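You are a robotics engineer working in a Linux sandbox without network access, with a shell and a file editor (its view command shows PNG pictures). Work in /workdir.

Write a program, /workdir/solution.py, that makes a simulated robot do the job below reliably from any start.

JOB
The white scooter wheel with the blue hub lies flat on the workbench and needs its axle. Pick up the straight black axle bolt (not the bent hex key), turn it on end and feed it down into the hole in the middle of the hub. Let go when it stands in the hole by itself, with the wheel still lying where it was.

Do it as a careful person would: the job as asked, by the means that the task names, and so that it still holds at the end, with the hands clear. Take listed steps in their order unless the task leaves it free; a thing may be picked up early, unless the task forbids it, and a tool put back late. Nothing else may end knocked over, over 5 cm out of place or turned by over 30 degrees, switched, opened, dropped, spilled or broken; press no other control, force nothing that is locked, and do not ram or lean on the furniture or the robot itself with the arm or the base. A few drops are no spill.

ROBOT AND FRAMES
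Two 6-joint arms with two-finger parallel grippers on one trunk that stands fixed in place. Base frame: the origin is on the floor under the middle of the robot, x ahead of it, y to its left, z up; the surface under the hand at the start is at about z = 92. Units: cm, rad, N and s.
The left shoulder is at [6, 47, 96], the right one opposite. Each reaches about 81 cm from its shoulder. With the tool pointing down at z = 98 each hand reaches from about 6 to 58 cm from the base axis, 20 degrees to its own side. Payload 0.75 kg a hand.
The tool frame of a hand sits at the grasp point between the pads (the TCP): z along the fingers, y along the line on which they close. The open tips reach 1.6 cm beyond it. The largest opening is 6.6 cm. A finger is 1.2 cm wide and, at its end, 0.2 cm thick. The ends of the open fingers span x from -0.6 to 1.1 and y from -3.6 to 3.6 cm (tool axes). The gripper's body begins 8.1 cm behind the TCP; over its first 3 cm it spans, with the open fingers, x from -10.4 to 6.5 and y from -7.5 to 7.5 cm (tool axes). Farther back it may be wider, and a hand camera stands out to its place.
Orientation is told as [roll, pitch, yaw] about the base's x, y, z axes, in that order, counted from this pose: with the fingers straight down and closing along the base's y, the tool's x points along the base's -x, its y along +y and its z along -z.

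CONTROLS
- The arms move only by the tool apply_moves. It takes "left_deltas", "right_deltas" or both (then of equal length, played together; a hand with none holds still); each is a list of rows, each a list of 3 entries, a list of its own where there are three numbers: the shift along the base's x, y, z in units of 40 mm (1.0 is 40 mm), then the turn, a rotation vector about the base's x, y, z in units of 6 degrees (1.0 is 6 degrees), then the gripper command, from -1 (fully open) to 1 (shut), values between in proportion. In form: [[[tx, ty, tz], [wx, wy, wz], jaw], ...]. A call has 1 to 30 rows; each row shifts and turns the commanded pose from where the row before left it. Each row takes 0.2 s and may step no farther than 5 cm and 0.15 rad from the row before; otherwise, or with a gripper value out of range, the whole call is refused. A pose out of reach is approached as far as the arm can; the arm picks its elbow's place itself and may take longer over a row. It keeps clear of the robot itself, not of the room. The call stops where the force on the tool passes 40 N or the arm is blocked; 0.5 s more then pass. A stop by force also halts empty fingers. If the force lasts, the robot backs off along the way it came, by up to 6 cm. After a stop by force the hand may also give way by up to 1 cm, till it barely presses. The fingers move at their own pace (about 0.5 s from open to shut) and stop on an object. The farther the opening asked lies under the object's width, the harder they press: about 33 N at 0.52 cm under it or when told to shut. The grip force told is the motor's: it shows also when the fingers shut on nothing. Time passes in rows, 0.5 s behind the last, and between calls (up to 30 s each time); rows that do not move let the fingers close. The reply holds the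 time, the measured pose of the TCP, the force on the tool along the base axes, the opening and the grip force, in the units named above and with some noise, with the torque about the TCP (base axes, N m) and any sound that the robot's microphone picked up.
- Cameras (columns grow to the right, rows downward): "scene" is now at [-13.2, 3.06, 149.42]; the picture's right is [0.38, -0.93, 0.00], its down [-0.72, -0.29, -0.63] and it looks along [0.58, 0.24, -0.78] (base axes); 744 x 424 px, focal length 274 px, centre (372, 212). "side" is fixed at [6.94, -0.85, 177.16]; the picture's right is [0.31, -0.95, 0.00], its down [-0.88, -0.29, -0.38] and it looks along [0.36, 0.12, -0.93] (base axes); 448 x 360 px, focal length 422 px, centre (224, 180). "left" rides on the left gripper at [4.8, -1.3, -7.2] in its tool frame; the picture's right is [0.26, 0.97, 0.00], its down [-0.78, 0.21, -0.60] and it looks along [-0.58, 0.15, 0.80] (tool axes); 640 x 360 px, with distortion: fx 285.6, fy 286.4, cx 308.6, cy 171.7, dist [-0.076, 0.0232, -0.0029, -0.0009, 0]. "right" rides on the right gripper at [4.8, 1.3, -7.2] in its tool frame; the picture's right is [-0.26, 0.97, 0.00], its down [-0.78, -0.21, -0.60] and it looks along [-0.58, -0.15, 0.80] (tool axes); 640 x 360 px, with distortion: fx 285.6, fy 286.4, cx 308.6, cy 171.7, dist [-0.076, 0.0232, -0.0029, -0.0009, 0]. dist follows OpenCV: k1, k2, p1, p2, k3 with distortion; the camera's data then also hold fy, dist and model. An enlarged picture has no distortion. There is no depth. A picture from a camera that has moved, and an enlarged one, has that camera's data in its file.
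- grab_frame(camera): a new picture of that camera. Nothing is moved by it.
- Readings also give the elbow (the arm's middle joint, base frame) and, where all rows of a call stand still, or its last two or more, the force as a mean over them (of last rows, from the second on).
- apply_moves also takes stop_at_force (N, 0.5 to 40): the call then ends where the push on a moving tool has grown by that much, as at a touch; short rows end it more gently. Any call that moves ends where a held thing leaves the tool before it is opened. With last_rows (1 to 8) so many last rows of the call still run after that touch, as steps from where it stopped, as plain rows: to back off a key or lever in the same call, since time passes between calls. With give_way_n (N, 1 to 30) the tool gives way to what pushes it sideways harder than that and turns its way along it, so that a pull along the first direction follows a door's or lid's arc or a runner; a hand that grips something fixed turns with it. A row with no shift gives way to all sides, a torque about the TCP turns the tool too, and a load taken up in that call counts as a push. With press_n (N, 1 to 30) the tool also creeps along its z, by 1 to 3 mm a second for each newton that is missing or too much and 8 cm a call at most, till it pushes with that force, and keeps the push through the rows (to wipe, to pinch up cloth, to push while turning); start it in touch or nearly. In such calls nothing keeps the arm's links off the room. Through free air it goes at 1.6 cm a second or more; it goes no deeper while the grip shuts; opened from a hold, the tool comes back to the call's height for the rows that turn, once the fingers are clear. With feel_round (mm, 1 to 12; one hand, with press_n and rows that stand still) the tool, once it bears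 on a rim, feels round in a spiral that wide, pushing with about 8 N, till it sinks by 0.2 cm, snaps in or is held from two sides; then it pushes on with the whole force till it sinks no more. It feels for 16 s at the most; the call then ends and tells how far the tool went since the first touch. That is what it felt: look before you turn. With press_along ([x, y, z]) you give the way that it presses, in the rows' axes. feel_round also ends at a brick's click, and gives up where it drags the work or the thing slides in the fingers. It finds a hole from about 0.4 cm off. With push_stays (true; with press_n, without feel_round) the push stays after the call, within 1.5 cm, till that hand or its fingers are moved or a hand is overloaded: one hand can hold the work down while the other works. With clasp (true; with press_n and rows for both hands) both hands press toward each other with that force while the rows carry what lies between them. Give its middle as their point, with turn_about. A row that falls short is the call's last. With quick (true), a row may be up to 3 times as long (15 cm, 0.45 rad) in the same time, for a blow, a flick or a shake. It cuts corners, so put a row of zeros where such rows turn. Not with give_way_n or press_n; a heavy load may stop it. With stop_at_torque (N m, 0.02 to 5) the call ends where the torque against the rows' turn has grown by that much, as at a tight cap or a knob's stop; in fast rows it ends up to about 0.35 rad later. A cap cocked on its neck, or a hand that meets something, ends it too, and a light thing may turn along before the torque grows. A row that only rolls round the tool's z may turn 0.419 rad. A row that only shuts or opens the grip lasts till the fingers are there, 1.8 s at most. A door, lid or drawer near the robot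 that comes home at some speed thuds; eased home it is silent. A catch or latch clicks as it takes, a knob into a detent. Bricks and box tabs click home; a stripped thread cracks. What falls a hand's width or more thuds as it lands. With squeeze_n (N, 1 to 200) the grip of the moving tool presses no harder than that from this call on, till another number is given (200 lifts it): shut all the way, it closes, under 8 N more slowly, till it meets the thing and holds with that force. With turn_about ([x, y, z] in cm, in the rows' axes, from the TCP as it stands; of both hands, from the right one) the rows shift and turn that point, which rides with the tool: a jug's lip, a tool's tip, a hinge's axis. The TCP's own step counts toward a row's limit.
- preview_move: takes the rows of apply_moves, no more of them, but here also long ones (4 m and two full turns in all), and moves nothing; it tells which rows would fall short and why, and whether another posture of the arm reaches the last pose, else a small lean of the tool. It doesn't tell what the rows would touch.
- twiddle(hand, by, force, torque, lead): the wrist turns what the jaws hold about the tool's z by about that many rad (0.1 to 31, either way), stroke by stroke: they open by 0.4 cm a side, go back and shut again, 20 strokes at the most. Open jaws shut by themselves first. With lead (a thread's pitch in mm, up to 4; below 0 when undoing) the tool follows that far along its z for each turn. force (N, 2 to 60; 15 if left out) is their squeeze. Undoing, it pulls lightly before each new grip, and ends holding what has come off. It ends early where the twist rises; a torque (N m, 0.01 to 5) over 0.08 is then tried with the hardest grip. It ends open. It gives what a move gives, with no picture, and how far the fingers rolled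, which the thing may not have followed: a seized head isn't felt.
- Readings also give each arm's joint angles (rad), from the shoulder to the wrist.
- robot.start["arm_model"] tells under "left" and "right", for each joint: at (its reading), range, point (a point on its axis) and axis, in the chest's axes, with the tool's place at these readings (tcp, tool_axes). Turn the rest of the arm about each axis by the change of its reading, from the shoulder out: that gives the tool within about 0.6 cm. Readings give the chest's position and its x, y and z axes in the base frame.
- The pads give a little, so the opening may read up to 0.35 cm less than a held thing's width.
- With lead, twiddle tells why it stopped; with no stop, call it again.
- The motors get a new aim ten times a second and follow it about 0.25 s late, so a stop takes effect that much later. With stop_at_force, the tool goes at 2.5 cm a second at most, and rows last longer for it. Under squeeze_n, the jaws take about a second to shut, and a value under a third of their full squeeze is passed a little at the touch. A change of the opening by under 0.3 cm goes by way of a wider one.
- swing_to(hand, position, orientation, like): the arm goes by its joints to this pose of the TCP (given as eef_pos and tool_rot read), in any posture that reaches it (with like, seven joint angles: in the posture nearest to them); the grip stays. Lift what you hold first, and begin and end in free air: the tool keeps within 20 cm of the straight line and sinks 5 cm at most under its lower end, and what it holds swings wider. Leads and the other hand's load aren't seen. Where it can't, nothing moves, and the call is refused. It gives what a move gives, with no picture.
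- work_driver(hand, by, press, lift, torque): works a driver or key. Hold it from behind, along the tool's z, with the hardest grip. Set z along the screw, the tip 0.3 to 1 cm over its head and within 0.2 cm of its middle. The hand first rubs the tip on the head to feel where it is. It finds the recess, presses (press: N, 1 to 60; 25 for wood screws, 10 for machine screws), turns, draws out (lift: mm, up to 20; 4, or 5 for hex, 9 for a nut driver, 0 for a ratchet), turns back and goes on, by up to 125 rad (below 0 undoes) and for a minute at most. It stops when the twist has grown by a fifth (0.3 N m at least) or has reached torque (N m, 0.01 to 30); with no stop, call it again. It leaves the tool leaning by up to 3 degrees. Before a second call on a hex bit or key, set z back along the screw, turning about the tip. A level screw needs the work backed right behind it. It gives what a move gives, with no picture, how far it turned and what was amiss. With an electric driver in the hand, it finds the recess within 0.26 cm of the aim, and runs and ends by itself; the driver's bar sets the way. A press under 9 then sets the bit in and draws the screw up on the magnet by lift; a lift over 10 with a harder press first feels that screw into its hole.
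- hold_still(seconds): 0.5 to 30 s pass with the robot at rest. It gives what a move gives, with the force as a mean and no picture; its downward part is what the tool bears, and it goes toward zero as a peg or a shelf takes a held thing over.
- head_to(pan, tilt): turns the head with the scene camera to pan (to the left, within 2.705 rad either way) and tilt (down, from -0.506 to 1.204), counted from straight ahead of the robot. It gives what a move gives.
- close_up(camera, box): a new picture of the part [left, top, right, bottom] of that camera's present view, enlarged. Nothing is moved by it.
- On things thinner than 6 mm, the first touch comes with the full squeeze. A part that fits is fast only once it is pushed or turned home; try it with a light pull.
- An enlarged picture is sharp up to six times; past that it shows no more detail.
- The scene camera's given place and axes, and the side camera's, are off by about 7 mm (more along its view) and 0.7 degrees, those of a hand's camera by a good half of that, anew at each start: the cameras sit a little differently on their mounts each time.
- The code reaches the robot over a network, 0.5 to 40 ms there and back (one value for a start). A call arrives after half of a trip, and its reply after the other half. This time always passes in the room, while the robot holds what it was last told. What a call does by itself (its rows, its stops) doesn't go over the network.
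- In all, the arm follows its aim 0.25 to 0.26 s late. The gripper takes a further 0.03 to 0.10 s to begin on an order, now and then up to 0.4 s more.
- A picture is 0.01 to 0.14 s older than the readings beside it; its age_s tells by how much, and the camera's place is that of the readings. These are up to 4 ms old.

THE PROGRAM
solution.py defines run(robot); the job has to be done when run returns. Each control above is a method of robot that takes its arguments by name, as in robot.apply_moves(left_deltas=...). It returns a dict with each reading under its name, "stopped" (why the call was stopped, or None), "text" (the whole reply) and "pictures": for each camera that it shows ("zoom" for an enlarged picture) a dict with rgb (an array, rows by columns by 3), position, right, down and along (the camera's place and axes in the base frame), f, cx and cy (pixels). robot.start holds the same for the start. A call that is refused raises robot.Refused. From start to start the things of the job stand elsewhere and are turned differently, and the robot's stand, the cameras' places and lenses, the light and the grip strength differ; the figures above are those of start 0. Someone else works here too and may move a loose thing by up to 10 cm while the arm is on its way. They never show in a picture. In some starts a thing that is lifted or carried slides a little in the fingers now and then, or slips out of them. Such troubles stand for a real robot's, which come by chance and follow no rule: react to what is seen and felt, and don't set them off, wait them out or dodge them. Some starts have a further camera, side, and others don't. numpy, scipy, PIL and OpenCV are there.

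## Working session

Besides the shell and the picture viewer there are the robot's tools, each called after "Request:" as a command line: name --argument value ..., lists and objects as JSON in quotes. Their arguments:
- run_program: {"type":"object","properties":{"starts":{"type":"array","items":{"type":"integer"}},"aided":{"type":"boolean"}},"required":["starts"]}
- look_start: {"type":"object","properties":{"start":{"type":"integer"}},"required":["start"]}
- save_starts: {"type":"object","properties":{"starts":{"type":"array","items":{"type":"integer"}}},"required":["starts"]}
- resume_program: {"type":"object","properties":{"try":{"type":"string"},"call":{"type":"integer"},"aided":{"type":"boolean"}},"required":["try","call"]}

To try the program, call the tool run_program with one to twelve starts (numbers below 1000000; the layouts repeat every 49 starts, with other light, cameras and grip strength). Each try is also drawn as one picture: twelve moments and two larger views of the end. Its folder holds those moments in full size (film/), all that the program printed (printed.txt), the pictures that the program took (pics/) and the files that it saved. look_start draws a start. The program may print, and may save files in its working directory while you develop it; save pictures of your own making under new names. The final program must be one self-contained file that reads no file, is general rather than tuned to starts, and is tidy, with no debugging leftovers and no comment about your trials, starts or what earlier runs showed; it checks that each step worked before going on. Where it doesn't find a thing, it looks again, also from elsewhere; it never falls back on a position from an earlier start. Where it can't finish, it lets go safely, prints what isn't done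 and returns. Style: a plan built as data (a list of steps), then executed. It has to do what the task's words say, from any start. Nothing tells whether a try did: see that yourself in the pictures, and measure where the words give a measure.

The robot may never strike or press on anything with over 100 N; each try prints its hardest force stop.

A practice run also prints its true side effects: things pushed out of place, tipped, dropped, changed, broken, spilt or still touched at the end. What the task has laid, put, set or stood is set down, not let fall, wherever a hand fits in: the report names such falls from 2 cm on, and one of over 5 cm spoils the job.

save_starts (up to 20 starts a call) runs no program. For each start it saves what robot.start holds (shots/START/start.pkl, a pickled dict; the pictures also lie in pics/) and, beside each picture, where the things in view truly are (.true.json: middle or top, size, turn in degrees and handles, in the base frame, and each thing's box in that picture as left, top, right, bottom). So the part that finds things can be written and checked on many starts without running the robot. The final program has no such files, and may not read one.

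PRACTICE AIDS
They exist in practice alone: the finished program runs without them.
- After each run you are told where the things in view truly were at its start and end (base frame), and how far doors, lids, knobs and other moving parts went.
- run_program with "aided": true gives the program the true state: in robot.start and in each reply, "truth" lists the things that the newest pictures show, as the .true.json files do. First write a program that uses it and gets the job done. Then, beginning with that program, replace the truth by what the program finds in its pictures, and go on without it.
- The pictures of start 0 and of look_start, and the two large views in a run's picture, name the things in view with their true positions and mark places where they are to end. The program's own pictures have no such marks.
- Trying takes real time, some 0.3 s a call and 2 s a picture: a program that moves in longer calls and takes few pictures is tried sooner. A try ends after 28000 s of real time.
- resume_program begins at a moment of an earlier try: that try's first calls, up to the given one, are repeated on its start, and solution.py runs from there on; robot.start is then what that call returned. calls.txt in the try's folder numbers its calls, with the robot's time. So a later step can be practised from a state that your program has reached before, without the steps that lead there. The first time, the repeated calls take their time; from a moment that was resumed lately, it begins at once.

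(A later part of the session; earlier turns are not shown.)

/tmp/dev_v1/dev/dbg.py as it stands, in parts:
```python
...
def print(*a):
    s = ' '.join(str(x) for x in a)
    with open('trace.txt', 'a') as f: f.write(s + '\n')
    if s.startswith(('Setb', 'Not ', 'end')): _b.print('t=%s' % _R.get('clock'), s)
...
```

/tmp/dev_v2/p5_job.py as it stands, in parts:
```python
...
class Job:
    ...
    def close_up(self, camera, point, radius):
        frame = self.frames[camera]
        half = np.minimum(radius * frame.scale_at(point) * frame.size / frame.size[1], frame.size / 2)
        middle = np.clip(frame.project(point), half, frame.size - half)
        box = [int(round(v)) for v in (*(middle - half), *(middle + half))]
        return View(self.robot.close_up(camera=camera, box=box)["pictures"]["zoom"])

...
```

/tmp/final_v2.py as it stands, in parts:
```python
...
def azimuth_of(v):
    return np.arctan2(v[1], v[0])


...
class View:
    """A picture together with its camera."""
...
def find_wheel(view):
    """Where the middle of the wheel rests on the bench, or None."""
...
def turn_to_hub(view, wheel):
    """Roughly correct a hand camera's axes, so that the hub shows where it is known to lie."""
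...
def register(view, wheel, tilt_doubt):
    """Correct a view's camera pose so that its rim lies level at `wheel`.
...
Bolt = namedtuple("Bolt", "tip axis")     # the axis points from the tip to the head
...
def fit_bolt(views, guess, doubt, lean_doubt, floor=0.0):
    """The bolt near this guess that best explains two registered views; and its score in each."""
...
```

```bash
cd /workdir && sed -n 740,1067p solution.py; ls dev; cat build.sh
```

```text
                swing = abs(wrap(azimuth - azimuth_of(bolt.axis)))
                effort = 0.02 * np.hypot(x - middle[0], y - middle[1]) + 0.15 * swing
                if value > 0.3:
                    spots.append((value - effort, spot))
    spots.sort(key=lambda entry: -entry[0])

    grasps = []
    for arm, flip, pitch, roll, skew in product(arms, (0, np.pi), rad([42, 55, 65, 77, 90, 103, 116]),
                                                rad([0, -10, 10]), rad([0, -20, 20, -40, 40])):
        grasp = Grasp(flip, pitch, roll, skew, 3.7)
        value = grasp_value(arm, bolt, grasp, bench)
        if value > 0 and (arm, grasp) not in failed:
            awkward = 0.4 * abs(pitch - np.pi / 2) + 3 * abs(roll) + 0.8 * abs(skew)
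            grasps.append((np.sqrt(value) - awkward, arm, grasp))
    grasps.sort(key=lambda entry: -entry[0])

    best, most = None, -np.inf
    for (grasp_worth, arm, grasp), (spot_worth, spot) in product(grasps, spots):
        if grasp_worth + spot_worth <= most:
            continue
        square = grasp._replace(skew=0.0)
        value = grasp_value(arm, spot, square, bench)
        worth = grasp_worth + spot_worth - 5 * max(0.0, 0.4 - value)
        if value > 0.1 and worth > most and \
                arm.route(look_pose(arm, bolt, grasp), look_pose(arm, spot, square)) is not None:
            best, most = (arm, grasp, grasp_pose(spot, square)), worth
    return best


# -------------------------------------------------------------------- the job

Step = namedtuple("Step", "action arguments")
ATTEMPTS = 10
WORK_AREA = 52.0                             # how far from the wheel the bolt is looked for
HEAD_TILT, HAND_TILT = rad(0.7), rad(6)      # how far the cameras' given axes may be off
HEAD_POSES = ((0.0, 0.78), (0.35, 0.85), (-0.35, 0.85))


class Job:
    """What is known of the bench, the steps, and the plans that are made of them."""

    def __init__(self, robot):
        self.robot = robot
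        self.arms = [Arm(robot, "left"), Arm(robot, "right")]
        self.frames = {}
        self.wheel = self.bolt = self.bench = None
        self.held = None            # the bolt in the axes of the hand that holds it
        self.gripped_at = None      # that hand's pose as it shut
        self.posts = []             # the poses from which a hand has looked at the wheel
        self.picks = []             # (arm, grasp, bolt) of each attempt to pick it up

    # Looking and checking.

    def frame(self, camera):
        self.frames[camera] = View(self.robot.grab_frame(camera=camera)["pictures"][camera])
        return self.frames[camera]

    def close_up(self, camera, point, radius):
        frame = self.frames[camera]
        half = np.minimum(radius * frame.scale_at(point) * frame.size / frame.size[1], frame.size / 2)
        middle = np.clip(frame.project(point), half, frame.size - half)
        box = [int(round(v)) for v in (*(middle - half), *(middle + half))]
        return View(self.robot.close_up(camera=camera, box=box)["pictures"]["zoom"])

    def in_work_area(self, point):
        return np.linalg.norm(point - self.wheel) < WORK_AREA and any(arm.reaches(point) for arm in self.arms)

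    def find_lying_bolt(self, overview, closer):
        """The bolt among the dark streaks of a view; closer(point) gives the view that decides."""
        streaks = [fit_lying_bolt(overview, bar) for bar in dark_bars(overview)
                   if self.in_work_area(along(bar, BOLT_L / 2)) and not overlaps_wheel(overview, bar, self.wheel)]
        for guess, _ in sorted(streaks, key=lambda entry: -entry[1])[:5]:
            view = closer(along(guess, BOLT_L / 2))
            bolt, value = fit_lying_bolt(view, guess)
            if value > 0.42 and has_bolt_shape(view, bolt) and has_free_ends(view, bolt):
                return bolt
        return None

    def look_with_head(self, pan, tilt):
        self.robot.head_to(pan=pan, tilt=tilt)
        frame = self.frame("scene")
        overview = self.close_up("scene", frame.on_level(frame.centre, BENCH), 28.0)
        wheel = find_wheel(overview)
        if wheel is not None:
            self.wheel = wheel
            self.bolt = self.find_lying_bolt(overview, lambda point: self.close_up("scene", point, 7.0))

    def look_with_hand(self, arm):
        post = plan_watching(arm, self.wheel, self.frames["scene"].position, self.posts)
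        if post is not None:
            self.watch(arm, post)
            views, wide = self.views_of_wheel(arm), self.frames[arm.name]
            if not stands_in_hub(views, self.wheel):
                turn_to_hub(wide, self.wheel)
                register(wide, self.wheel, HAND_TILT)
                self.bolt = find_fallen_bolt(views, self.wheel) or self.find_lying_bolt(wide, lambda point: wide)
            self.park(arm)

    def views_of_wheel(self, watcher):
        """Close views from the head and the watching hand, both registered on the wheel's rim."""
        head, hand = (self.close_up(camera, self.wheel + 4.5 * UP, 8.5) for camera in ("scene", watcher.name))
        seen = register(head, self.wheel, HEAD_TILT)
        if seen is None or np.linalg.norm(seen - self.wheel) > 1.5:
            raise Setback("the wheel is not where it was")
        turn_to_hub(hand, self.wheel)
        if register(hand, self.wheel, HAND_TILT) is None:
            raise Setback("the watching hand does not see the wheel")
        return head, hand

    def measure_held(self, arm, watcher, doubt, lean_doubt):
        """See where the bolt stands over the wheel, and so how it sits in the hand."""
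        self.check_held(arm)
        views = self.views_of_wheel(watcher)
        guess = in_base(self.held, arm.pose)
        for doubts in ((doubt, lean_doubt), (1.5, 0.3)):
            bolt, values = fit_bolt(views, guess, *doubts, HUB_TOP)
            if values.min() > 0.25:
                self.held = in_tool(bolt, arm.pose)
                return bolt
        raise Setback("the bolt is not to be seen in the hand")

    def is_lined_up(self, bolt, offset, lean):
        return np.linalg.norm((bolt.tip - self.wheel)[:2]) < offset and bolt.axis[2] > np.cos(lean)

    def check_held(self, arm):
        if not arm.holds_bolt():
            raise Setback("the bolt is not between the fingers")

    # Steps.

    def survey(self):
        """Find the wheel and the lying bolt: with the head camera, and failing that with the hands'."""
        self.wheel = self.bolt = None
        for pan, tilt in HEAD_POSES:
            if self.bolt is None:
                self.look_with_head(pan, tilt)
        if self.wheel is None:
            raise Setback("the wheel is not to be seen")
        for arm in self.arms:
            if self.bolt is None:
                self.look_with_hand(arm)
        self.bench = BenchMap(self.frames["scene"], self.wheel, self.bolt)

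    def park(self, arm):
        goal = Pose(PARK * [1, -arm.side, 1], tool_axes(0.0, np.pi / 2))
        if arm.opening == SHUT:
            arm.set_opening(GRASP_OPENING)
        if np.linalg.norm(arm.pose.place - goal.place) > 3:
            arm.rise_to(CLEAR_H)
            arm.opening = OPEN
            arm.go(goal, within=3.0)

    def aim_at_bolt(self, arm, grasp):
        """Bring the hand over the bolt, and find it anew with the hand's camera."""
        surveyed = self.bolt
        for higher, height_doubt in [(3.5, 0.3)] + 3 * [(0.0, 0.8)]:
            expected = self.bolt
            arm.go(look_pose(arm, expected, grasp, higher))
            view = self.frame(arm.name)
            centre_on_fingers(view, arm.pose)
            self.bolt, value = fit_lying_bolt(view, expected, 1.4, height_doubt)
            moved = np.linalg.norm(self.bolt.tip - surveyed.tip) > 5.5 or self.bolt.axis @ surveyed.axis < 0.9
            if moved or value < 0.38:
                break
            if not higher and np.linalg.norm(self.bolt.tip - expected.tip) < 1.2:
                return
        raise Setback("the bolt is not where it was")

    def grip(self, arm, grasp):
        low = grasp_pose(self.bolt, grasp)
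        arm.set_opening(GRASP_OPENING)
        arm.go(shifted(low, 2.4 * UP), within=0.25)
        arm.go(shifted(low, 1.2 * UP), within=0.2)
        arm.touch_down(low, beyond=0.7)
        arm.set_opening(SHUT)
        self.held, self.gripped_at = in_tool(self.bolt, low), arm.pose
        self.check_held(arm)
        arm.rise_to(CARRY_H)
        self.check_held(arm)

    def pick_up(self, arm, grasp):
        self.picks.append((arm, grasp, self.bolt))
        self.aim_at_bolt(arm, grasp)
        self.grip(arm, grasp)

    def lay_down(self, arm, pose):
        low = Pose(np.append(pose.place[:2], self.gripped_at.place[2]), pose.axes)
        arm.go(arm.eased(shifted(low, 5.0 * UP)))
        self.check_held(arm)
        arm.go(shifted(low, 1.2 * UP), within=0.3)
        self.set_down(arm)

    def set_down(self, arm):
        """Sink until the bench bears the hand or the bolt, and open."""
        arm.touch_down(Pose(np.append(arm.pose.place[:2], BENCH), arm.pose.axes), beyond=0.0)
        arm.set_opening(GRASP_OPENING)

    def put_back(self, arm):
        arm.rise_to(CLEAR_H)
        arm.go(arm.eased(Pose(np.append(self.gripped_at.place[:2], CLEAR_H), self.gripped_at.axes)))
        self.lay_down(arm, self.gripped_at)

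    def find_bolt_again(self, arm):
        self.survey()
        if self.bolt is None or grasp_value(arm, self.bolt, FEEDING_GRASP, self.bench) <= 0:
            raise Setback("the bolt does not lie where it was laid")

    def turn_on_end(self, arm, azimuth):
        arm.go(feeding_pose(self.held, self.wheel + HOVER_TIP * UP, azimuth))
        self.check_held(arm)

    def watch(self, watcher, pose):
        self.posts.append(pose)
        watcher.go(pose, within=1.0)
        self.frame(watcher.name)

    def line_up(self, arm, watcher, azimuth):
        """Bring the bolt upright, its tip just over the middle of the hole."""
        self.measure_held(arm, watcher, 1.2, 0.12)
        for _ in range(6):
            goal = feeding_pose(self.held, self.wheel + (WHEEL_H + 0.9) * UP, azimuth)
            if tool_angles(goal.axes)[1] < FLATTEST:
                raise Setback("the bolt has turned too far in the fingers")
            arm.go(goal, within=0.12)
            if self.is_lined_up(self.measure_held(arm, watcher, 0.3, 0.04), 0.25, rad(2)):
                return
        raise Setback("the bolt won't come upright over the hole")

    def feed(self, arm, watcher, azimuth):
        """Lower the bolt through the hub until its tip is at the bench."""
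        for _ in range(4):
            arm.touch_down(feeding_pose(self.held, self.wheel + 0.15 * UP, azimuth), beyond=0.0)
            bolt = self.measure_held(arm, watcher, 0.3, 0.03)
            if not self.is_lined_up(bolt, 0.45, rad(5)):
                self.line_up(arm, watcher, azimuth)
            elif bolt.tip[2] < BENCH + 0.4:
                return
        raise Setback("the bolt won't go down into the hole")

    def let_go(self, arm):
        arm.set_opening(1.6)
        arm.set_opening(4.0)
        back = -heading(tool_angles(arm.pose.axes)[0])
        arm.go(shifted(arm.pose, 2.0 * back + 2.0 * UP))
        arm.go(shifted(arm.pose, 4.0 * back + 5.0 * UP))

    def check_standing(self, watcher):
        if not stands_in_hub(self.views_of_wheel(watcher), self.wheel):
            raise Setback("the bolt does not stand in the hub")

    # Plans.

    def plan_clearing(self):
        """The steps that empty the hands and take them out of the view."""
        steps = []
        for arm in sorted(self.arms, key=Arm.holds_bolt):
            if arm.holds_bolt():
                steps.append(Step(self.put_back, (arm,)))
            steps.append(Step(self.park, (arm,)))
        return steps

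    def plan_giving_up(self):
        return ([Step(self.set_down, (arm,)) for arm in self.arms if arm.holds_bolt()]
                + [Step(self.park, (arm,)) for arm in self.arms])

    def failed_grasps(self):
        """Each (arm, grasp) that has been tried twice on the bolt where it now lies."""
        counts = Counter((arm, grasp) for arm, grasp, bolt in self.picks
                         if np.linalg.norm(bolt.tip - self.bolt.tip) < 2.5)
        return {pick for pick, count in counts.items() if count >= 2}

    def can_grip_to_feed(self, arm):
        return (self.bolt is not None and (arm, FEEDING_GRASP) not in self.failed_grasps()
                and grasp_value(arm, self.bolt, FEEDING_GRASP, self.bench) > 0.55)

    def plan_job(self):
        """The steps from the bench as it has just been surveyed to the finished job."""
        head = self.frames["scene"].position
        options = []
        for feeder, watcher in (self.arms, self.arms[::-1]):
            value, azimuth = plan_feeding(feeder, self.wheel, head)
            post = plan_watching(watcher, self.wheel, head, self.posts)
            if value > 0 and post is not None:
                options.append((value + 0.8 * self.can_grip_to_feed(feeder), feeder, watcher, azimuth, post))
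        for _, feeder, watcher, azimuth, post in sorted(options, key=lambda option: -option[0]):
            ending = [Step(self.check_standing, (watcher,)),
                      Step(self.park, (watcher,))]
            if self.bolt is None:
                return [Step(self.watch, (watcher, post))] + ending
            feeding = [Step(self.pick_up, (feeder, FEEDING_GRASP)),
                       Step(self.turn_on_end, (feeder, azimuth)),
                       Step(self.watch, (watcher, post)),
                       Step(self.line_up, (feeder, watcher, azimuth)),
                       Step(self.feed, (feeder, watcher, azimuth)),
                       Step(self.let_go, (feeder,)),
                       Step(self.park, (feeder,))]
            if self.can_grip_to_feed(feeder):
                return feeding + ending
            relay = plan_relay(self.arms, feeder, self.bolt, self.bench, self.failed_grasps())
            if relay is not None:
                arm, grasp, pose = relay
                return [Step(self.pick_up, (arm, grasp)),
                        Step(self.lay_down, (arm, pose)),
                        Step(self.park, (arm,)),
                        Step(self.find_bolt_again, (feeder,))] + feeding + ending
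        raise Setback("neither arm can bring the bolt to the wheel")


def execute(plan):
    for step in plan:
        step.action(*step.arguments)


def run(robot):
    job = Job(robot)
    for _ in range(ATTEMPTS):
        try:
            execute(job.plan_clearing() + [Step(job.survey, ())])
            execute(job.plan_job())
        except (Setback, robot.Refused) as trouble:
            print(f"Setback: {trouble}.")
        else:
            print("Done: the bolt stands in the hub by itself.")
            return
    for make_plan in (job.plan_clearing, job.plan_giving_up):
        with suppress(Setback, robot.Refused):
            execute(make_plan())
    print("Not done: the bolt has not been stood in the hub.")
dbg.py
drop.py
exp1.py
kin.py
p1_head.py
p2_vision.py
p3_arm.py
p4_plan.py
p5_job.py
run1.py
run2.py
run3.py
summ.py
t1.py
t10.py
t11.py
t12.py
t13.py
t14.py
t15.py
t17.py
t18.py
t2.py
t26.py
t27.py
t28.py
t29.py
t3.py
t30.py
t31.py
t32.py
t4.py
t5.py
t6.py
t7.py
t8.py
t9.py
tv.py
#!/bin/bash
# build.sh [moves] : development build with tracing;  build.sh final : the plain program
cd /workdir
cat dev/p1_head.py dev/p2_vision.py dev/p3_arm.py dev/p4_plan.py dev/p5_job.py > solution.py
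if [ "$1" != final ]; then
  echo "DBG_MOVES = $([ "$1" = moves ] && echo True || echo False)" >> solution.py
  echo "DBG_STEPS = 'survey park aim_at_bolt grip lay_down find_bolt_again turn_on_end watch line_up feed let_go check_standing plan_job look_with_hand put_back'.split()" >> solution.py
  cat dev/dbg.py >> solution.py
fi
python3 -m py_compile solution.py
```

```bash
cd /workdir && python - <<'E'
from PIL import Image
ns=['062','071','063','072']
ims=[Image.open(f'runs/031_start240/pics/{n}_zoom.png') for n in ns]
out=Image.new('RGB',(1600,1200))
for k,i in enumerate(ims):
    w,h=i.size
    c=i.crop((int(w*.25),int(h*.15),int(w*.25+h*.8*4/3),int(h*.95))).resize((800,600),Image.LANCZOS)
    c=c.point(lambda v:int(255*(v/255)**0.65))
    out.paste(c,(800*(k%2),600*(k//2)))
out.save('/tmp/s240b.png')
E
cat dev/dbg.py; sed -n 1,60p dev/t32.py; ls runs | sed 's/_start.*//' | sort | uniq -c
```

```text
# ======== development tracing (not part of the final program)
np.set_printoptions(suppress=True, precision=2, linewidth=220)
_R = {}
import builtins as _b
def print(*a):
    s = ' '.join(str(x) for x in a)
    with open('trace.txt', 'a') as f: f.write(s + '\n')
    if s.startswith(('Setb', 'Not ', 'end')): _b.print('t=%s' % _R.get('clock'), s)
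def _truth(name):
    for t in _R.get('truth') or []:
        if t['name'] == name: return t
def _tb():
    t = _truth('black axle bolt'); w = _truth('white scooter wheel')
    return (t and (t['centre'], t['yaw'], t['tilt'])), (w and w['centre'])
class _Spy:
    def __init__(s, r): s._r = r; s.start = r.start; s.Refused = r.Refused; s.n = 0
    def __getattr__(s, k):
        f = getattr(s._r, k)
        def g(**kw):
            r = f(**kw); s.n += 1; _R['n'] = s.n
            if 'truth' in r: _R['truth'] = r['truth']
            if 'clock' in r: _R['clock'] = r['clock']
            if k == 'close_up': _R['zooms'] = _R.get('zooms', 0) + 1
            if k == 'apply_moves':
                _R['reply'] = r
                ex = [l for l in r['text'].split('\n') if not l.startswith(('stops so far', 'left_', 'right_', 'chest', 'head', 'clock', 'left joints', 'right joints'))]
                if ex or r['stopped']: print('    !!', s.n, r['stopped'], ex)
            return r
        return g
def _fmt(x):
    if isinstance(x, Arm): return x.name
    if isinstance(x, Grasp): return 'G(%d,%d,%d,%d)' % tuple(np.degrees(x[:4]).round())
    if isinstance(x, Bolt): return 'B(mid %s tip %s az %.1f lean %.1f)' % (along(x, 3.4), x.tip, np.degrees(azimuth_of(-x.axis)), np.degrees(np.arccos(np.clip(x.axis[2], -1, 1))))
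    if isinstance(x, Pose): return 'P(%s %s)' % (x.place, np.degrees(tool_angles(x.axes)).round(1))
    if isinstance(x, (tuple, list)): return ' '.join(_fmt(y) for y in x)
    if isinstance(x, float): return '%.2f' % x
    if isinstance(x, View): return 'view'
    return str(x)
def _step(name):
    f = getattr(Job, name)
    def g(self, *a):
        print('[%s t=%s] %s %s' % (_R.get('n'), _R.get('clock'), name, _fmt(a)))
        return f(self, *a)
    setattr(Job, name, g)
for _n in DBG_STEPS:
    if hasattr(Job, _n): _step(_n)
def _fn(name, show=lambda a: ''):
    f = globals()[name]
    def g(*a):
        r = f(*a)
        if name != 'fit_lying_bolt' or r[1] > 0.4 or len(a) > 2: print('   ', _R.get('n'), name, show(a), '->', _fmt(r), '| true', _tb() if 'bolt' in name else '')
        return r
    globals()[name] = g
_fn('fit_lying_bolt'); _fn('find_fallen_bolt'); _fn('fit_bolt', lambda a: _fmt(a[1])); _fn('register', lambda a: str(a[1])); _fn('dark_width')
_send = Arm.send
def _s(self, aims):
    try: _send(self, aims)
    finally:
        if DBG_MOVES: print('      .', _R.get('n'), self.name, len(aims), _fmt(self.pose), 'aim-', self.aim.place - self.pose.place, 'w', self.width, 'F', _R['reply'][self.name + '_contact_force'], _tb()[0] if self.opening == SHUT else '')
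Arm.send = _s
_go = Arm.go
def _g(self, goal, within=0.6):
    n = _R.get('n', 0); _go(self, goal, within)
    print('     go', self.name, _fmt(goal), 'miss', self.pose.place - goal.place, np.degrees(turn_between(goal.axes, self.pose.axes)).round(1), 'calls', _R.get('n') - n, 'w', self.width)
Arm.go = _g
_run = run
def run(robot):
    _run(_Spy(robot))
    print('end', _R.get('n'), _R.get('clock'), _tb())
import sys; sys.path.insert(0,'/workdir/dev')
from t28 import *
n=0
for z,b in pickle.load(open('/tmp/closeups.pkl','rb')):
    v=load(z); b=Bolt(*b); f,val=fit_lying_bolt(v,lying_bolt(*along(b,3.4)[:2]+.15,azimuth_of(b.axis)+np.pi*(n%2))); n+=1
    if not(val>.42 and has_bolt_shape(v,f) and has_free_ends(v,f) and f.axis@b.axis>.99) or val<.47: print(z[14:],round(val,2),dark_width(v,f,.8,4.8),dark_width(v,f,6.2,6.6),has_free_ends(v,f),f.axis@b.axis)
print(n)
      1 003
      1 004
      3 005
      2 006
      8 007
      1 008
      8 009
     12 010
     12 011
      1 012
     12 013
      1 014
     12 015
     12 016
      6 017
     12 018
     10 019
     12 020
     12 021
     10 022
      9 023
      2 024
     10 025
      8 027
     12 028
     12 029
     12 030
     12 031
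```

View /tmp/s240b.png

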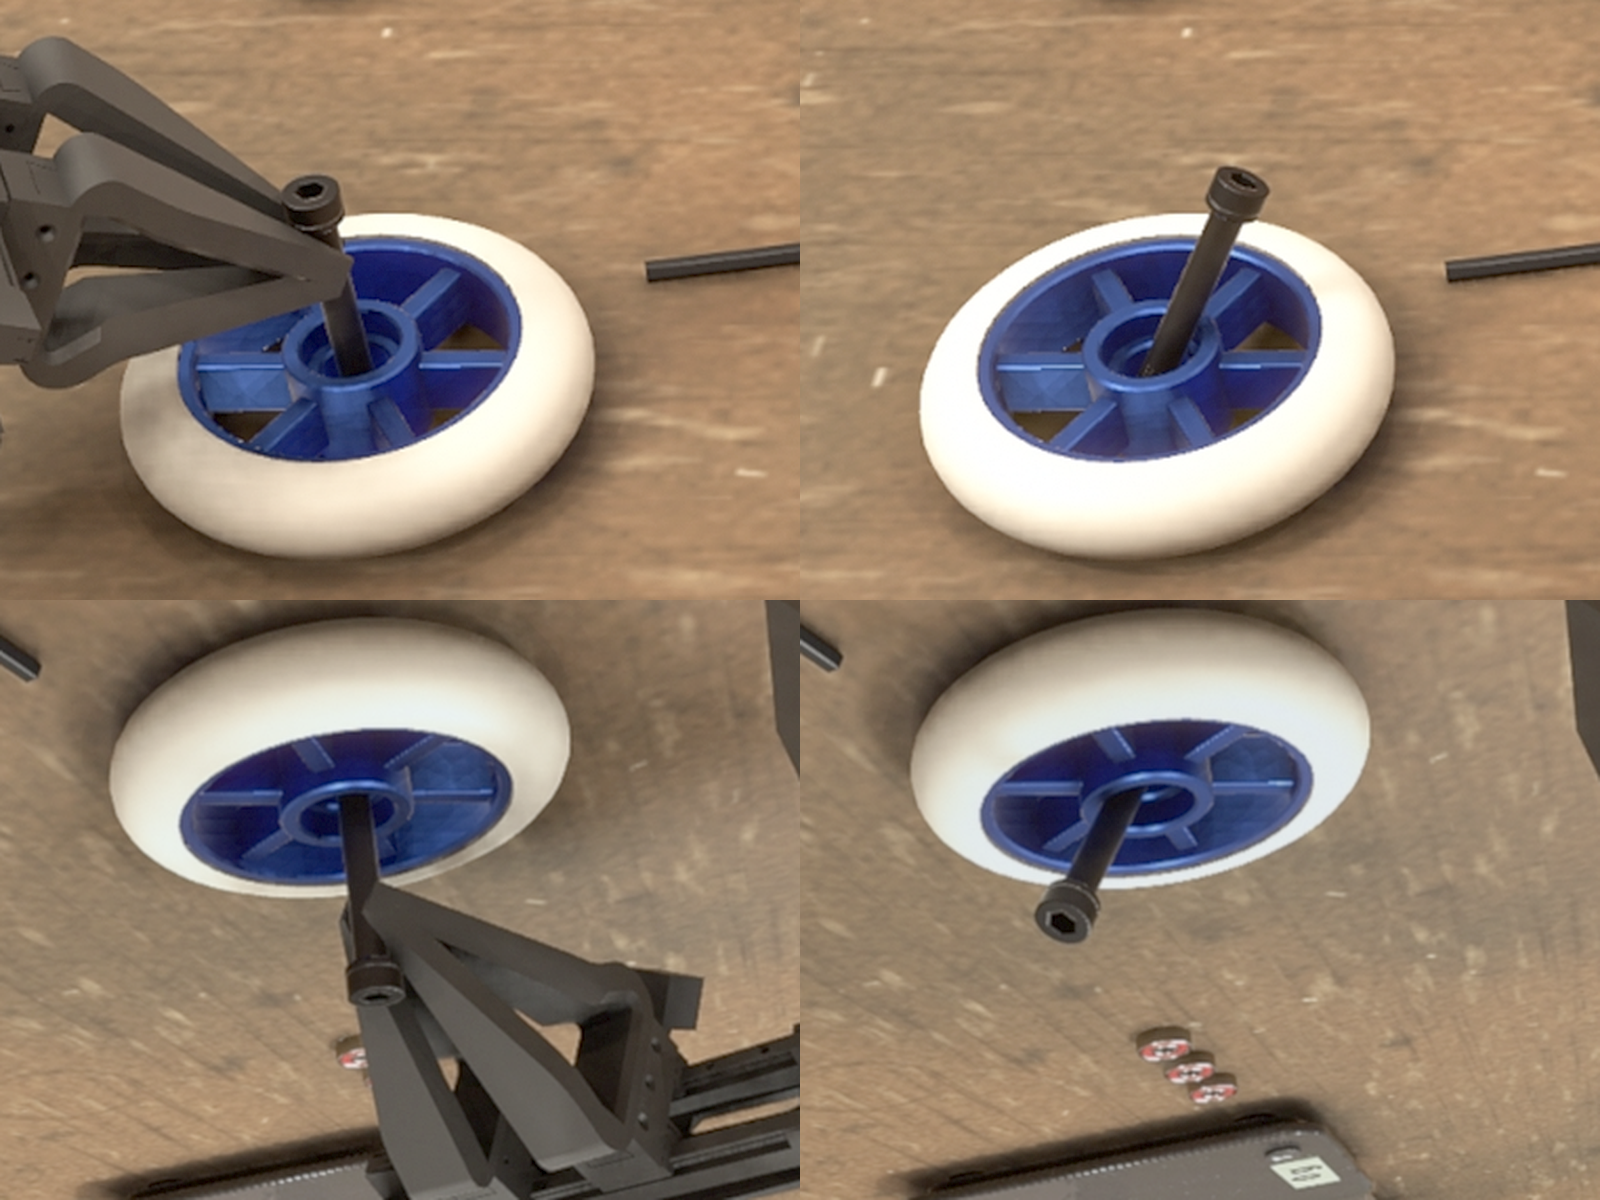

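```bash
cd /workdir && cat > dev/t33.py <<'E'
import sys, json, glob, os
sys.path.insert(0,'/workdir')
import numpy as np
from PIL import Image
import importlib.util
spec=importlib.util.spec_from_file_location('S','/tmp/final_v2.py'); S=importlib.util.module_from_spec(spec); spec.loader.exec_module(S)
from multiprocessing import Pool
def load(p):
    d=json.load(open(p[:-4]+'.json')); d['rgb']=np.array(Image.open(p).convert('RGB')); return S.View(d)
def pair(a,b):
    head,hand=load(a),load(b)
    w=S.find_wheel(head)
    if w is None: return None
    S.register(head,w,S.HEAD_TILT); S.turn_to_hub(hand,w)
    if S.register(hand,w,S.HAND_TILT) is None: return None
    bolt,v=S.fit_bolt((head,hand),S.Bolt(w,S.UP),0.5,0.35,S.HUB_TOP)
    return bolt.tip-w, np.degrees(np.arccos(bolt.axis[2])), np.degrees(S.azimuth_of(bolt.axis)), v
def one(r):
    z=sorted(glob.glob(r+'/pics/*_zoom.png'))
    try: return r, pair(*z[-4:-2]), pair(*z[-2:])
    except Exception as e: return r, None, None
if __name__=='__main__':
    np.set_printoptions(suppress=True,precision=2)
    rs=sorted(glob.glob('runs/02[89]_*')+glob.glob('runs/03[01]_*'))
    with Pool(4) as p:
        for r,a,b in p.imap(one,rs):
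            f=lambda a:'tip %s lean %4.1f az %5.0f %s'%a if a else 'none'
            print(r[5:],f(a),' || ',f(b))
E
head -c 600 runs/031_start240/pics/071_zoom.json; echo; nproc; OMP_NUM_THREADS=1 python dev/t33.py
```

```text
{"position": [-11.96, -0.01, 150.39], "right": [-0.0009, -1.0, 0.0], "down": [-0.7024, 0.0006, -0.7117], "along": [0.7117, -0.0006, -0.7024], "f": 2042.4, "cx": 920.4, "cy": 353.9, "age_s": 0.042}
2
028_start196 tip [-0.2  -0.02 -0.06] lean  3.1 az    10 [0.49 0.49]  ||  tip [-0.09 -0.   -0.07] lean  0.5 az    59 [0.71 0.69]
028_start197 tip [-0.32 -0.02 -0.08] lean  3.6 az    10 [0.5  0.41]  ||  tip [-0.2   0.02 -0.05] lean  0.3 az    83 [0.7  0.69]
028_start198 tip [-0.2   0.01 -0.09] lean  2.9 az   -11 [0.47 0.47]  ||  tip [-0.03 -0.07 -0.07] lean  0.3 az    91 [0.71 0.7 ]
028_start199 tip [-0.07 -0.06  0.02] lean  1.9 az    90 [0.48 0.44]  ||  tip [-0.17  0.01 -0.08] lean  0.4 az    63 [0.67 0.69]
028_start200 tip [-0.09 -0.1   0.17] lean  2.1 az    16 [0.52 0.43]  ||  tip [ 0.06 -0.02 -0.07] lean  0.7 az    38 [0.7  0.68]
028_start201 tip [-0.06  0.11 -0.01] lean  1.3 az    -1 [0.47 0.42]  ||  tip [-0.01  0.11 -0.05] lean  0.9 az    72 [0.71 0.71]
028_start202 tip [-0.08 -0.17 -0.09] lean  2.4 az    11 [0.48 0.53]  ||  tip [ 0.06 -0.11 -0.06] lean  0.2 az   -35 [0.7  0.71]
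028_start203 tip [-0.13  0.01 -0.07] lean  2.7 az    -0 [0.54 0.39]  ||  tip [-0.04  0.   -0.08] lean  0.7 az    27 [0.7  0.68]
028_start204 tip [-0.12 -0.12  0.  ] lean  0.8 az    19 [0.54 0.53]  ||  tip [-0.12 -0.18 -0.08] lean  0.5 az    53 [0.71 0.7 ]
028_start205 tip [ 0.24  0.28 -0.1 ] lean  3.0 az  -134 [0.45 0.44]  ||  tip [-0.01  0.04 -0.08] lean  0.6 az    49 [0.7 0.7]
028_start206 tip [-0.21 -0.04  0.11] lean  0.8 az    34 [0.47 0.43]  ||  tip [-0.2  -0.01 -0.04] lean  0.6 az    67 [0.7  0.67]
028_start207 tip [-0.17 -0.01  0.07] lean  0.4 az    38 [0.4  0.49]  ||  tip [-0.2   0.1  -0.06] lean  0.4 az    79 [0.62 0.68]
029_start208 tip [-0.09  0.12 -0.08] lean  5.1 az   -64 [0.5  0.43]  ||  tip [ 0.01  0.12 -0.08] lean  0.5 az    54 [0.69 0.7 ]
029_start209 tip [-0.12 -0.01  0.21] lean  0.3 az    68 [0.47 0.4 ]  ||  tip [-0.3  -0.03 -0.04] lean  0.9 az    52 [0.7  0.69]
029_start210 tip [-0.17  0.01  0.01] lean  0.5 az    32 [0.43 0.49]  ||  tip [-0.15 -0.   -0.05] lean  0.6 az    79 [0.71 0.65]
029_start211 tip [0.1  0.24 0.05] lean  3.7 az   -97 [0.42 0.58]  ||  tip [ 0.06  0.07 -0.08] lean  0.3 az    84 [0.69 0.72]
029_start212 tip [-0.41 -0.05  0.03] lean  4.2 az    15 [0.47 0.46]  ||  tip [-0.23  0.13 -0.06] lean  0.3 az    98 [0.71 0.68]
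029_start213 tip [-0.15 -0.08  0.03] lean  3.0 az    13 [0.52 0.47]  ||  tip [ 0.04 -0.06 -0.05] lean  0.5 az    62 [0.71 0.65]
029_start214 tip [-0.1  -0.04 -0.05] lean  1.1 az     3 [0.49 0.44]  ||  tip [-0.02 -0.08 -0.08] lean  0.6 az    76 [0.69 0.69]
029_start215 tip [ 0.12  0.01 -0.12] lean  1.5 az   -18 [0.46 0.43]  ||  tip [ 0.2  -0.03 -0.07] lean  0.2 az    51 [0.69 0.69]
029_start216 tip [-0.32 -0.06 -0.11] lean  2.7 az    34 [0.48 0.44]  ||  tip [-0.19  0.08 -0.04] lean  0.7 az    80 [0.7 0.7]
029_start217 tip [ 0.22 -0.19 -0.07] lean  0.6 az   119 [0.45 0.5 ]  ||  tip [ 0.23 -0.1  -0.08] lean  0.3 az    32 [0.63 0.69]
029_start218 tip [ 0.11 -0.08  0.17] lean  0.3 az  -148 [0.49 0.42]  ||  tip [ 0.1  -0.08 -0.08] lean  0.3 az   109 [0.71 0.7 ]
029_start219 tip [ 0.02  0.07 -0.06] lean  1.0 az    10 [0.43 0.44]  ||  tip [ 0.08  0.07 -0.07] lean  0.5 az    56 [0.7  0.72]
030_start220 tip [-0.1  -0.07  0.  ] lean  0.3 az     7 [0.51 0.48]  ||  tip [-0.1  -0.05 -0.07] lean  0.5 az    79 [0.69 0.7 ]
030_start221 tip [ 0.12 -0.09  0.06] lean  3.1 az   132 [0.48 0.45]  ||  tip [ 0.   -0.01 -0.05] lean  0.5 az    87 [0.7  0.71]
030_start222 tip [-0.16  0.24 -0.17] lean  3.1 az    -7 [0.49 0.42]  ||  tip [-0.03  0.2  -0.09] lean  0.5 az    63 [0.71 0.7 ]
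030_start223 tip [-0.17  0.02  0.17] lean  0.6 az  -162 [0.53 0.38]  ||  tip [-0.2  -0.09 -0.05] lean  0.7 az    49 [0.7  0.68]
030_start224 tip [ 0.03  0.05 -0.07] lean  2.9 az   -95 [0.41 0.48]  ||  tip [ 0.01 -0.05 -0.09] lean  0.1 az    58 [0.63 0.66]
030_start225 tip [ 0.01 -0.21  0.1 ] lean  3.1 az    93 [0.5  0.44]  ||  tip [-0.08 -0.11 -0.06] lean  0.5 az    91 [0.71 0.69]
030_start226 tip [-0.22  0.03 -0.05] lean  4.0 az    11 [0.52 0.45]  ||  tip [-0.1   0.05 -0.08] lean  0.2 az    79 [0.69 0.71]
030_start227 tip [ 0.21  0.13 -0.02] lean  4.7 az  -156 [0.42 0.43]  ||  tip [ 0.03 -0.01 -0.08] lean  0.6 az    73 [0.7  0.69]
030_start228 tip [-0.01 -0.11 -0.02] lean  1.9 az    10 [0.44 0.46]  ||  tip [ 0.04 -0.14 -0.04] lean  0.3 az    86 [0.7  0.68]
030_start229 tip [-0.08  0.    0.09] lean  0.3 az   -14 [0.5  0.42]  ||  tip [-0.04  0.   -0.05] lean  0.4 az   125 [0.72 0.68]
030_start230 tip [0.03 0.23 0.18] lean  1.0 az  -108 [0.47 0.52]  ||  tip [ 0.05  0.13 -0.08] lean  0.4 az    83 [0.67 0.69]
030_start231 tip [-0.24 -0.02  0.09] lean  1.6 az     2 [0.44 0.47]  ||  tip [-0.13 -0.03 -0.07] lean  0.5 az    51 [0.67 0.69]
031_start232 tip [-0.32 -0.15 -0.09] lean  2.1 az    38 [0.45 0.45]  ||  tip [-0.25 -0.14 -0.09] lean  0.3 az    47 [0.62 0.71]
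031_start233 tip [-0.08 -0.13 -0.08] lean  0.8 az    17 [0.46 0.5 ]  ||  tip [-0.05 -0.13 -0.04] lean  0.5 az   103 [0.7  0.68]
031_start234 tip [-0.12 -0.01 -0.08] lean  2.9 az    18 [0.43 0.42]  ||  tip [ 0.02  0.01 -0.07] lean  1.0 az   124 [0.65 0.68]
031_start235 tip [-0.04  0.02  0.01] lean  0.6 az    77 [0.46 0.49]  ||  tip [-0.04  0.05 -0.06] lean  0.4 az    91 [0.71 0.7 ]
031_start236 tip [0.15 0.   0.45] lean  2.7 az  -178 [0.57 0.37]  ||  tip [ 0.08 -0.    0.  ] lean  0.5 az  -165 [0.66 0.64]
031_start237 tip [ 0.2  -0.   -0.19] lean  3.9 az   158 [0.49 0.45]  ||  tip [-0.02  0.03 -0.06] lean  0.4 az    59 [0.72 0.7 ]
031_start238 tip [-0.01  0.17 -0.05] lean  4.6 az  -152 [0.43 0.44]  ||  tip [-0.2   0.07 -0.03] lean  0.5 az    43 [0.72 0.7 ]
031_start239 tip [-0.14  0.06 -0.09] lean  2.4 az   -12 [0.47 0.5 ]  ||  tip [-0.03  0.07 -0.07] lean  0.9 az    80 [0.71 0.68]
031_start240 tip [-0.2  -0.16  0.08] lean  2.3 az    90 [0.48 0.48]  ||  tip [-0.2   0.72  0.17] lean 33.0 az   -61 [0.66 0.66]
031_start241 tip [-0.08 -0.15 -0.14] lean  4.1 az    67 [0.46 0.42]  ||  tip [-0.13  0.1  -0.09] lean  0.7 az    83 [0.69 0.67]
031_start242 tip [-0.31 -0.11 -0.42] lean  1.8 az    31 [0.43 0.48]  ||  tip [-0.17 -0.03 -0.08] lean  0.2 az    -8 [0.71 0.7 ]
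031_start243 tip [-0.06  0.12 -0.09] lean  1.3 az   -24 [0.47 0.51]  ||  tip [ 0.01  0.04 -0.09] lean  0.4 az    74 [0.69 0.7 ]
```

```bash
cd /workdir && cat dev/drop.py; diff -r dev /tmp/dev_v2 | head; cat dev/p1_head.py dev/p2_vision.py dev/p3_arm.py dev/p4_plan.py dev/p5_job.py | md5sum; ls runs/026* runs/024* 2>/dev/null | head -30; ls shots | wc -l
```

```text
# ======== practice only: lose the bolt once near the wheel, to exercise the recovery
_toe = Job.turn_on_end
_dropped = []
def _drop(self, arm, azimuth):
    if _dropped: return _toe(self, arm, azimuth)
    _dropped.append(1)
    goal = feeding_pose(self.held, self.wheel + HOVER_TIP * UP, azimuth)
    arm.rise_to(goal.place[2])
    path = arm.route(arm.pose, goal)
    d = np.array([np.linalg.norm((arm.forward(q).place - self.wheel)[:2]) for q in path])
    want = np.random.default_rng(int(1e4 * abs(self.wheel[1] + self.bolt.tip[0]))).uniform(1.5, 7.5)
    n = int(np.argmin(np.abs(d - want))) + 1
    arm.follow(path[:n])
    b = in_base(self.held, arm.pose)
    arm.go(arm.eased(shifted(arm.pose, (BENCH + WHEEL_H + 2.2 - min(b.tip[2], along(b, 6.8)[2])) * UP)))
    print('DROP at', n, len(path), d[n - 1], _fmt(arm.pose))
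    arm.set_opening(1.5); arm.set_opening(1.5)
    self.robot.grab_frame(camera='scene')
    print('DROPPED', _tb())
    raise Setback('practice drop')
Job.turn_on_end = _drop

_cs = Job.check_standing
_again = []
def _chk(self, w):
    _cs(self, w)
    if not _again:
        _again.append(1); raise Setback('practice: survey once more')
Job.check_standing = _chk
ATTEMPTS = 7
Only in dev: dbg.py
Only in dev: drop.py
Only in dev: exp1.py
Only in dev: kin.py
Only in dev: run1.py
Only in dev: run2.py
Only in dev: run3.py
Only in dev: summ.py
Only in dev: t1.py
Only in dev: t10.py
9b663e398c47cea1d305121a07b9250c  -
runs/024_start44:
calls.txt
film
film.png
pics
printed.txt
solution.py
trace.txt

runs/024_start45:
calls.txt
film
film.png
pics
printed.txt
solution.py
trace.txt
49
```

```bash
cd /workdir && cat > solution.py <<'E'
def run(robot):
    s = robot.start
    print({k: s.get(k) for k in ('clock', 'left_eef_pos', 'left_tool_rot', 'left_gripper_width', 'left_contact_force')})
    for camera, box in (("scene", [250, 160, 350, 217]), ("right", [200, 100, 460, 246])):
        r = robot.close_up(camera=camera, box=box)
    print([(t['centre'], t['yaw'], t['tilt']) for t in r.get('truth', []) if 'bolt' in t['name']])
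E
```

```text
(no output)
```

Request:
resume_program --try "runs/031_start240" --call 54 --aided true

```text
start 240: the program ran to its end; ended at 66 s after 2 calls; force stops 0; side effects: axle is still touched; picture: runs/032_start240/film.png
truly, at the start (base frame, cm): black axle bolt middle [40.9, 10.9, 92.6], turned 29.0 degrees; white scooter wheel middle [50.0, 22.0, 93.2], turned -90.0 degrees; heat gun switch middle [62.6, -40.2, 97.2], slid to -0.0 (shut 0.0, open 1.4); red wheel bearing middle [56.5, 45.3, 92.3], turned -90.0 degrees; 5 mm hex key middle [57.0, 12.0, 92.2], turned -80.0 degrees; red wheel bearing middle [56.5, 48.9, 92.3], turned -90.0 degrees; heat gun cord middle [64.6, -57.2, 93.0]; heat gun middle [63.8, -33.5, 95.1], turned -90.0 degrees; red wheel bearing middle [56.5, 52.5, 92.3], turned -90.0 degrees
truly, at the end (base frame, cm): black axle bolt middle [49.8, 21.9, 95.8], turned 176.0 degrees; white scooter wheel middle [50.0, 22.0, 93.2], turned -90.0 degrees; 5 mm hex key middle [57.0, 12.0, 92.2], turned -80.0 degrees; sanding block middle [60.0, -3.0, 93.5], turned -5.0 degrees; sponge middle [56.0, -17.0, 93.6]; rubber tape roller middle [76.7, 24.7, 93.5], turned -90.0 degrees; red wheel bearing middle [56.5, 45.3, 92.3], turned -90.0 degrees; red wheel bearing middle [56.5, 48.9, 92.3], turned -90.0 degrees; smooth steel rod middle [78.0, 15.5, 92.4], turned -10.0 degrees; red wheel bearing middle [56.5, 52.5, 92.3], turned -90.0 degrees; round steel file middle [77.0, 8.5, 92.4], turned -18.0 degrees; roller drum middle [86.5, 26.0, 93.8], turned to -0.2 degrees (shut 0.0, open 360.0); parts scale tare button middle [55.4, 60.5, 93.9], slid to -0.0 (shut 0.0, open 0.2); heat gun middle [63.8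, -33.5, 95.1], turned -90.0 degrees
truly, parts that move: heat gun switch slides from 0 (shut) to 14 (open) mm: -0 at the start, -0 to -0 on the way, -0 at the end; parts scale tare button slides from 0 (shut) to 2 (open) mm: -0 at the start, -0 to -0 on the way, -0 at the end; roller drum turns from 0 (shut) to 360 (open) degrees: -0.2 at the start, -0.2 to -0.2 on the way, -0.2 at the end
{'clock': 66.2, 'left_eef_pos': [50.12, 23.2, 98.56], 'left_tool_rot': [-0.047, -1.081, -1.106], 'left_gripper_width': 0.6, 'left_contact_force': [2.1, -0.8, 4.0]}
[([49.8, 21.9, 95.8], 176.0, 89)]
```

Request:
resume_program --try "runs/031_start240" --call 55 --aided true

```text
start 240: the program ran to its end; ended at 70 s after 2 calls; force stops 0; side effects: none; picture: runs/033_start240/film.png
truly, at the start (base frame, cm): black axle bolt middle [40.9, 10.9, 92.6], turned 29.0 degrees; white scooter wheel middle [50.0, 22.0, 93.2], turned -90.0 degrees; heat gun switch middle [62.6, -40.2, 97.2], slid to -0.0 (shut 0.0, open 1.4); red wheel bearing middle [56.5, 45.3, 92.3], turned -90.0 degrees; 5 mm hex key middle [57.0, 12.0, 92.2], turned -80.0 degrees; red wheel bearing middle [56.5, 48.9, 92.3], turned -90.0 degrees; heat gun cord middle [64.6, -57.2, 93.0]; heat gun middle [63.8, -33.5, 95.1], turned -90.0 degrees; red wheel bearing middle [56.5, 52.5, 92.3], turned -90.0 degrees
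truly, at the end (base frame, cm): black axle bolt middle [49.5, 22.1, 95.4], turned -14.0 degrees; white scooter wheel middle [50.0, 22.0, 93.2], turned -90.0 degrees; 5 mm hex key middle [57.0, 12.0, 92.2], turned -80.0 degrees; sanding block middle [60.0, -3.0, 93.5], turned -5.0 degrees; sponge middle [56.0, -17.0, 93.6]; rubber tape roller middle [76.7, 24.7, 93.5], turned -90.0 degrees; red wheel bearing middle [56.5, 45.3, 92.3], turned -90.0 degrees; red wheel bearing middle [56.5, 48.9, 92.3], turned -90.0 degrees; smooth steel rod middle [78.0, 15.5, 92.4], turned -10.0 degrees; red wheel bearing middle [56.5, 52.5, 92.3], turned -90.0 degrees; round steel file middle [77.0, 8.5, 92.4], turned -18.0 degrees; roller drum middle [86.5, 26.0, 93.8], turned to -0.2 degrees (shut 0.0, open 360.0); parts scale tare button middle [55.4, 60.5, 93.9], slid to -0.0 (shut 0.0, open 0.2); heat gun middle [63.8, -33.5, 95.1], turned -90.0 degrees
truly, parts that move: heat gun switch slides from 0 (shut) to 14 (open) mm: -0 at the start, -0 to -0 on the way, -0 at the end; roller drum turns from 0 (shut) to 360 (open) degrees: -0.2 at the start, -0.2 to -0.2 on the way, -0.2 at the end; parts scale tare button slides from 0 (shut) to 2 (open) mm: -0 at the start, -0 to -0 on the way, -0 at the end
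{'clock': 69.5, 'left_eef_pos': [50.06, 23.22, 98.45], 'left_tool_rot': [-0.047, -1.077, -1.11], 'left_gripper_width': 1.58, 'left_contact_force': [-2.2, 0.4, -0.6]}
[([49.5, 22.1, 95.4], -15.0, 91)]
```

Request:
resume_program --try "runs/031_start240" --call 56 --aided true

```text
start 240: the program ran to its end; ended at 71 s after 2 calls; force stops 0; side effects: none; picture: runs/034_start240/film.png
truly, at the start (base frame, cm): black axle bolt middle [40.9, 10.9, 92.6], turned 29.0 degrees; white scooter wheel middle [50.0, 22.0, 93.2], turned -90.0 degrees; heat gun switch middle [62.6, -40.2, 97.2], slid to -0.0 (shut 0.0, open 1.4); red wheel bearing middle [56.5, 45.3, 92.3], turned -90.0 degrees; 5 mm hex key middle [57.0, 12.0, 92.2], turned -80.0 degrees; red wheel bearing middle [56.5, 48.9, 92.3], turned -90.0 degrees; heat gun cord middle [64.6, -57.2, 93.0]; heat gun middle [63.8, -33.5, 95.1], turned -90.0 degrees; red wheel bearing middle [56.5, 52.5, 92.3], turned -90.0 degrees
truly, at the end (base frame, cm): black axle bolt middle [49.6, 22.0, 95.4], turned 83.0 degrees; white scooter wheel middle [50.0, 22.0, 93.2], turned -90.0 degrees; 5 mm hex key middle [57.0, 12.0, 92.2], turned -80.0 degrees; sanding block middle [60.0, -3.0, 93.5], turned -5.0 degrees; sponge middle [56.0, -17.0, 93.6]; rubber tape roller middle [76.7, 24.7, 93.5], turned -90.0 degrees; red wheel bearing middle [56.5, 45.3, 92.3], turned -90.0 degrees; red wheel bearing middle [56.5, 48.9, 92.3], turned -90.0 degrees; smooth steel rod middle [78.0, 15.5, 92.4], turned -10.0 degrees; red wheel bearing middle [56.5, 52.5, 92.3], turned -90.0 degrees; round steel file middle [77.0, 8.5, 92.4], turned -18.0 degrees; roller drum middle [86.5, 26.0, 93.8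], turned to -0.2 degrees (shut 0.0, open 360.0); parts scale tare button middle [55.4, 60.5, 93.9], slid to -0.0 (shut 0.0, open 0.2); heat gun middle [63.8, -33.5, 95.1], turned -90.0 degrees
truly, parts that move: heat gun switch slides from 0 (shut) to 14 (open) mm: -0 at the start, -0 to -0 on the way, -0 at the end; roller drum turns from 0 (shut) to 360 (open) degrees: -0.2 at the start, -0.2 to -0.2 on the way, -0.2 at the end; parts scale tare button slides from 0 (shut) to 2 (open) mm: -0 at the start, -0 to -0 on the way, -0 at the end
{'clock': 70.8, 'left_eef_pos': [50.06, 23.22, 98.46], 'left_tool_rot': [-0.047, -1.077, -1.11], 'left_gripper_width': 3.98, 'left_contact_force': [-1.4, -1.0, -0.7]}
[([49.7, 22.0, 95.4], 93.0, 89)]
```

Request:
resume_program --try "runs/031_start240" --call 57 --aided true

```text
start 240: the program ran to its end; ended at 72 s after 2 calls; force stops 0; side effects: none; picture: runs/035_start240/film.png
truly, at the start (base frame, cm): black axle bolt middle [40.9, 10.9, 92.6], turned 29.0 degrees; white scooter wheel middle [50.0, 22.0, 93.2], turned -90.0 degrees; heat gun switch middle [62.6, -40.2, 97.2], slid to -0.0 (shut 0.0, open 1.4); red wheel bearing middle [56.5, 45.3, 92.3], turned -90.0 degrees; 5 mm hex key middle [57.0, 12.0, 92.2], turned -80.0 degrees; red wheel bearing middle [56.5, 48.9, 92.3], turned -90.0 degrees; heat gun cord middle [64.6, -57.2, 93.0]; heat gun middle [63.8, -33.5, 95.1], turned -90.0 degrees; red wheel bearing middle [56.5, 52.5, 92.3], turned -90.0 degrees
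truly, at the end (base frame, cm): black axle bolt middle [49.7, 22.0, 95.4], turned 112.0 degrees; white scooter wheel middle [50.0, 22.0, 93.2], turned -90.0 degrees; 5 mm hex key middle [57.0, 12.0, 92.2], turned -80.0 degrees; sanding block middle [60.0, -3.0, 93.5], turned -5.0 degrees; red wheel bearing middle [56.5, 45.3, 92.3], turned -90.0 degrees; sponge middle [56.0, -17.0, 93.6]; rubber tape roller middle [76.7, 24.7, 93.5], turned -90.0 degrees; red wheel bearing middle [56.5, 48.9, 92.3], turned -90.0 degrees; red wheel bearing middle [56.5, 52.5, 92.3], turned -90.0 degrees; smooth steel rod middle [78.0, 15.5, 92.4], turned -10.0 degrees; round steel file middle [77.0, 8.5, 92.4], turned -18.0 degrees; parts scale tare button middle [55.4, 60.5, 93.9], slid to -0.0 (shut 0.0, open 0.2); roller drum middle [86.5, 26.0, 93.8], turned to -0.2 degrees (shut 0.0, open 360.0); heat gun middle [63.8, -33.5, 95.1], turned -90.0 degrees; parts scale middle [64.0, 66.0, 92.9], turned -90.0 degrees
truly, parts that move: heat gun switch slides from 0 (shut) to 14 (open) mm: -0 at the start, -0 to -0 on the way, -0 at the end; roller drum turns from 0 (shut) to 360 (open) degrees: -0.2 at the start, -0.2 to -0.2 on the way, -0.2 at the end; parts scale tare button slides from 0 (shut) to 2 (open) mm: -0 at the start, -0 to -0 on the way, -0 at the end
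{'clock': 71.8, 'left_eef_pos': [49.36, 25.04, 100.74], 'left_tool_rot': [-0.035, -1.079, -1.121], 'left_gripper_width': 4.0, 'left_contact_force': [16.0, -4.0, -2.9]}
[([49.7, 22.0, 95.4], 112.0, 88)]
```

```bash
cd /workdir && cp /tmp/final_v2.py solution.py && ls runs | tail -5
```

```text
031_start243
032_start240
033_start240
034_start240
035_start240
```

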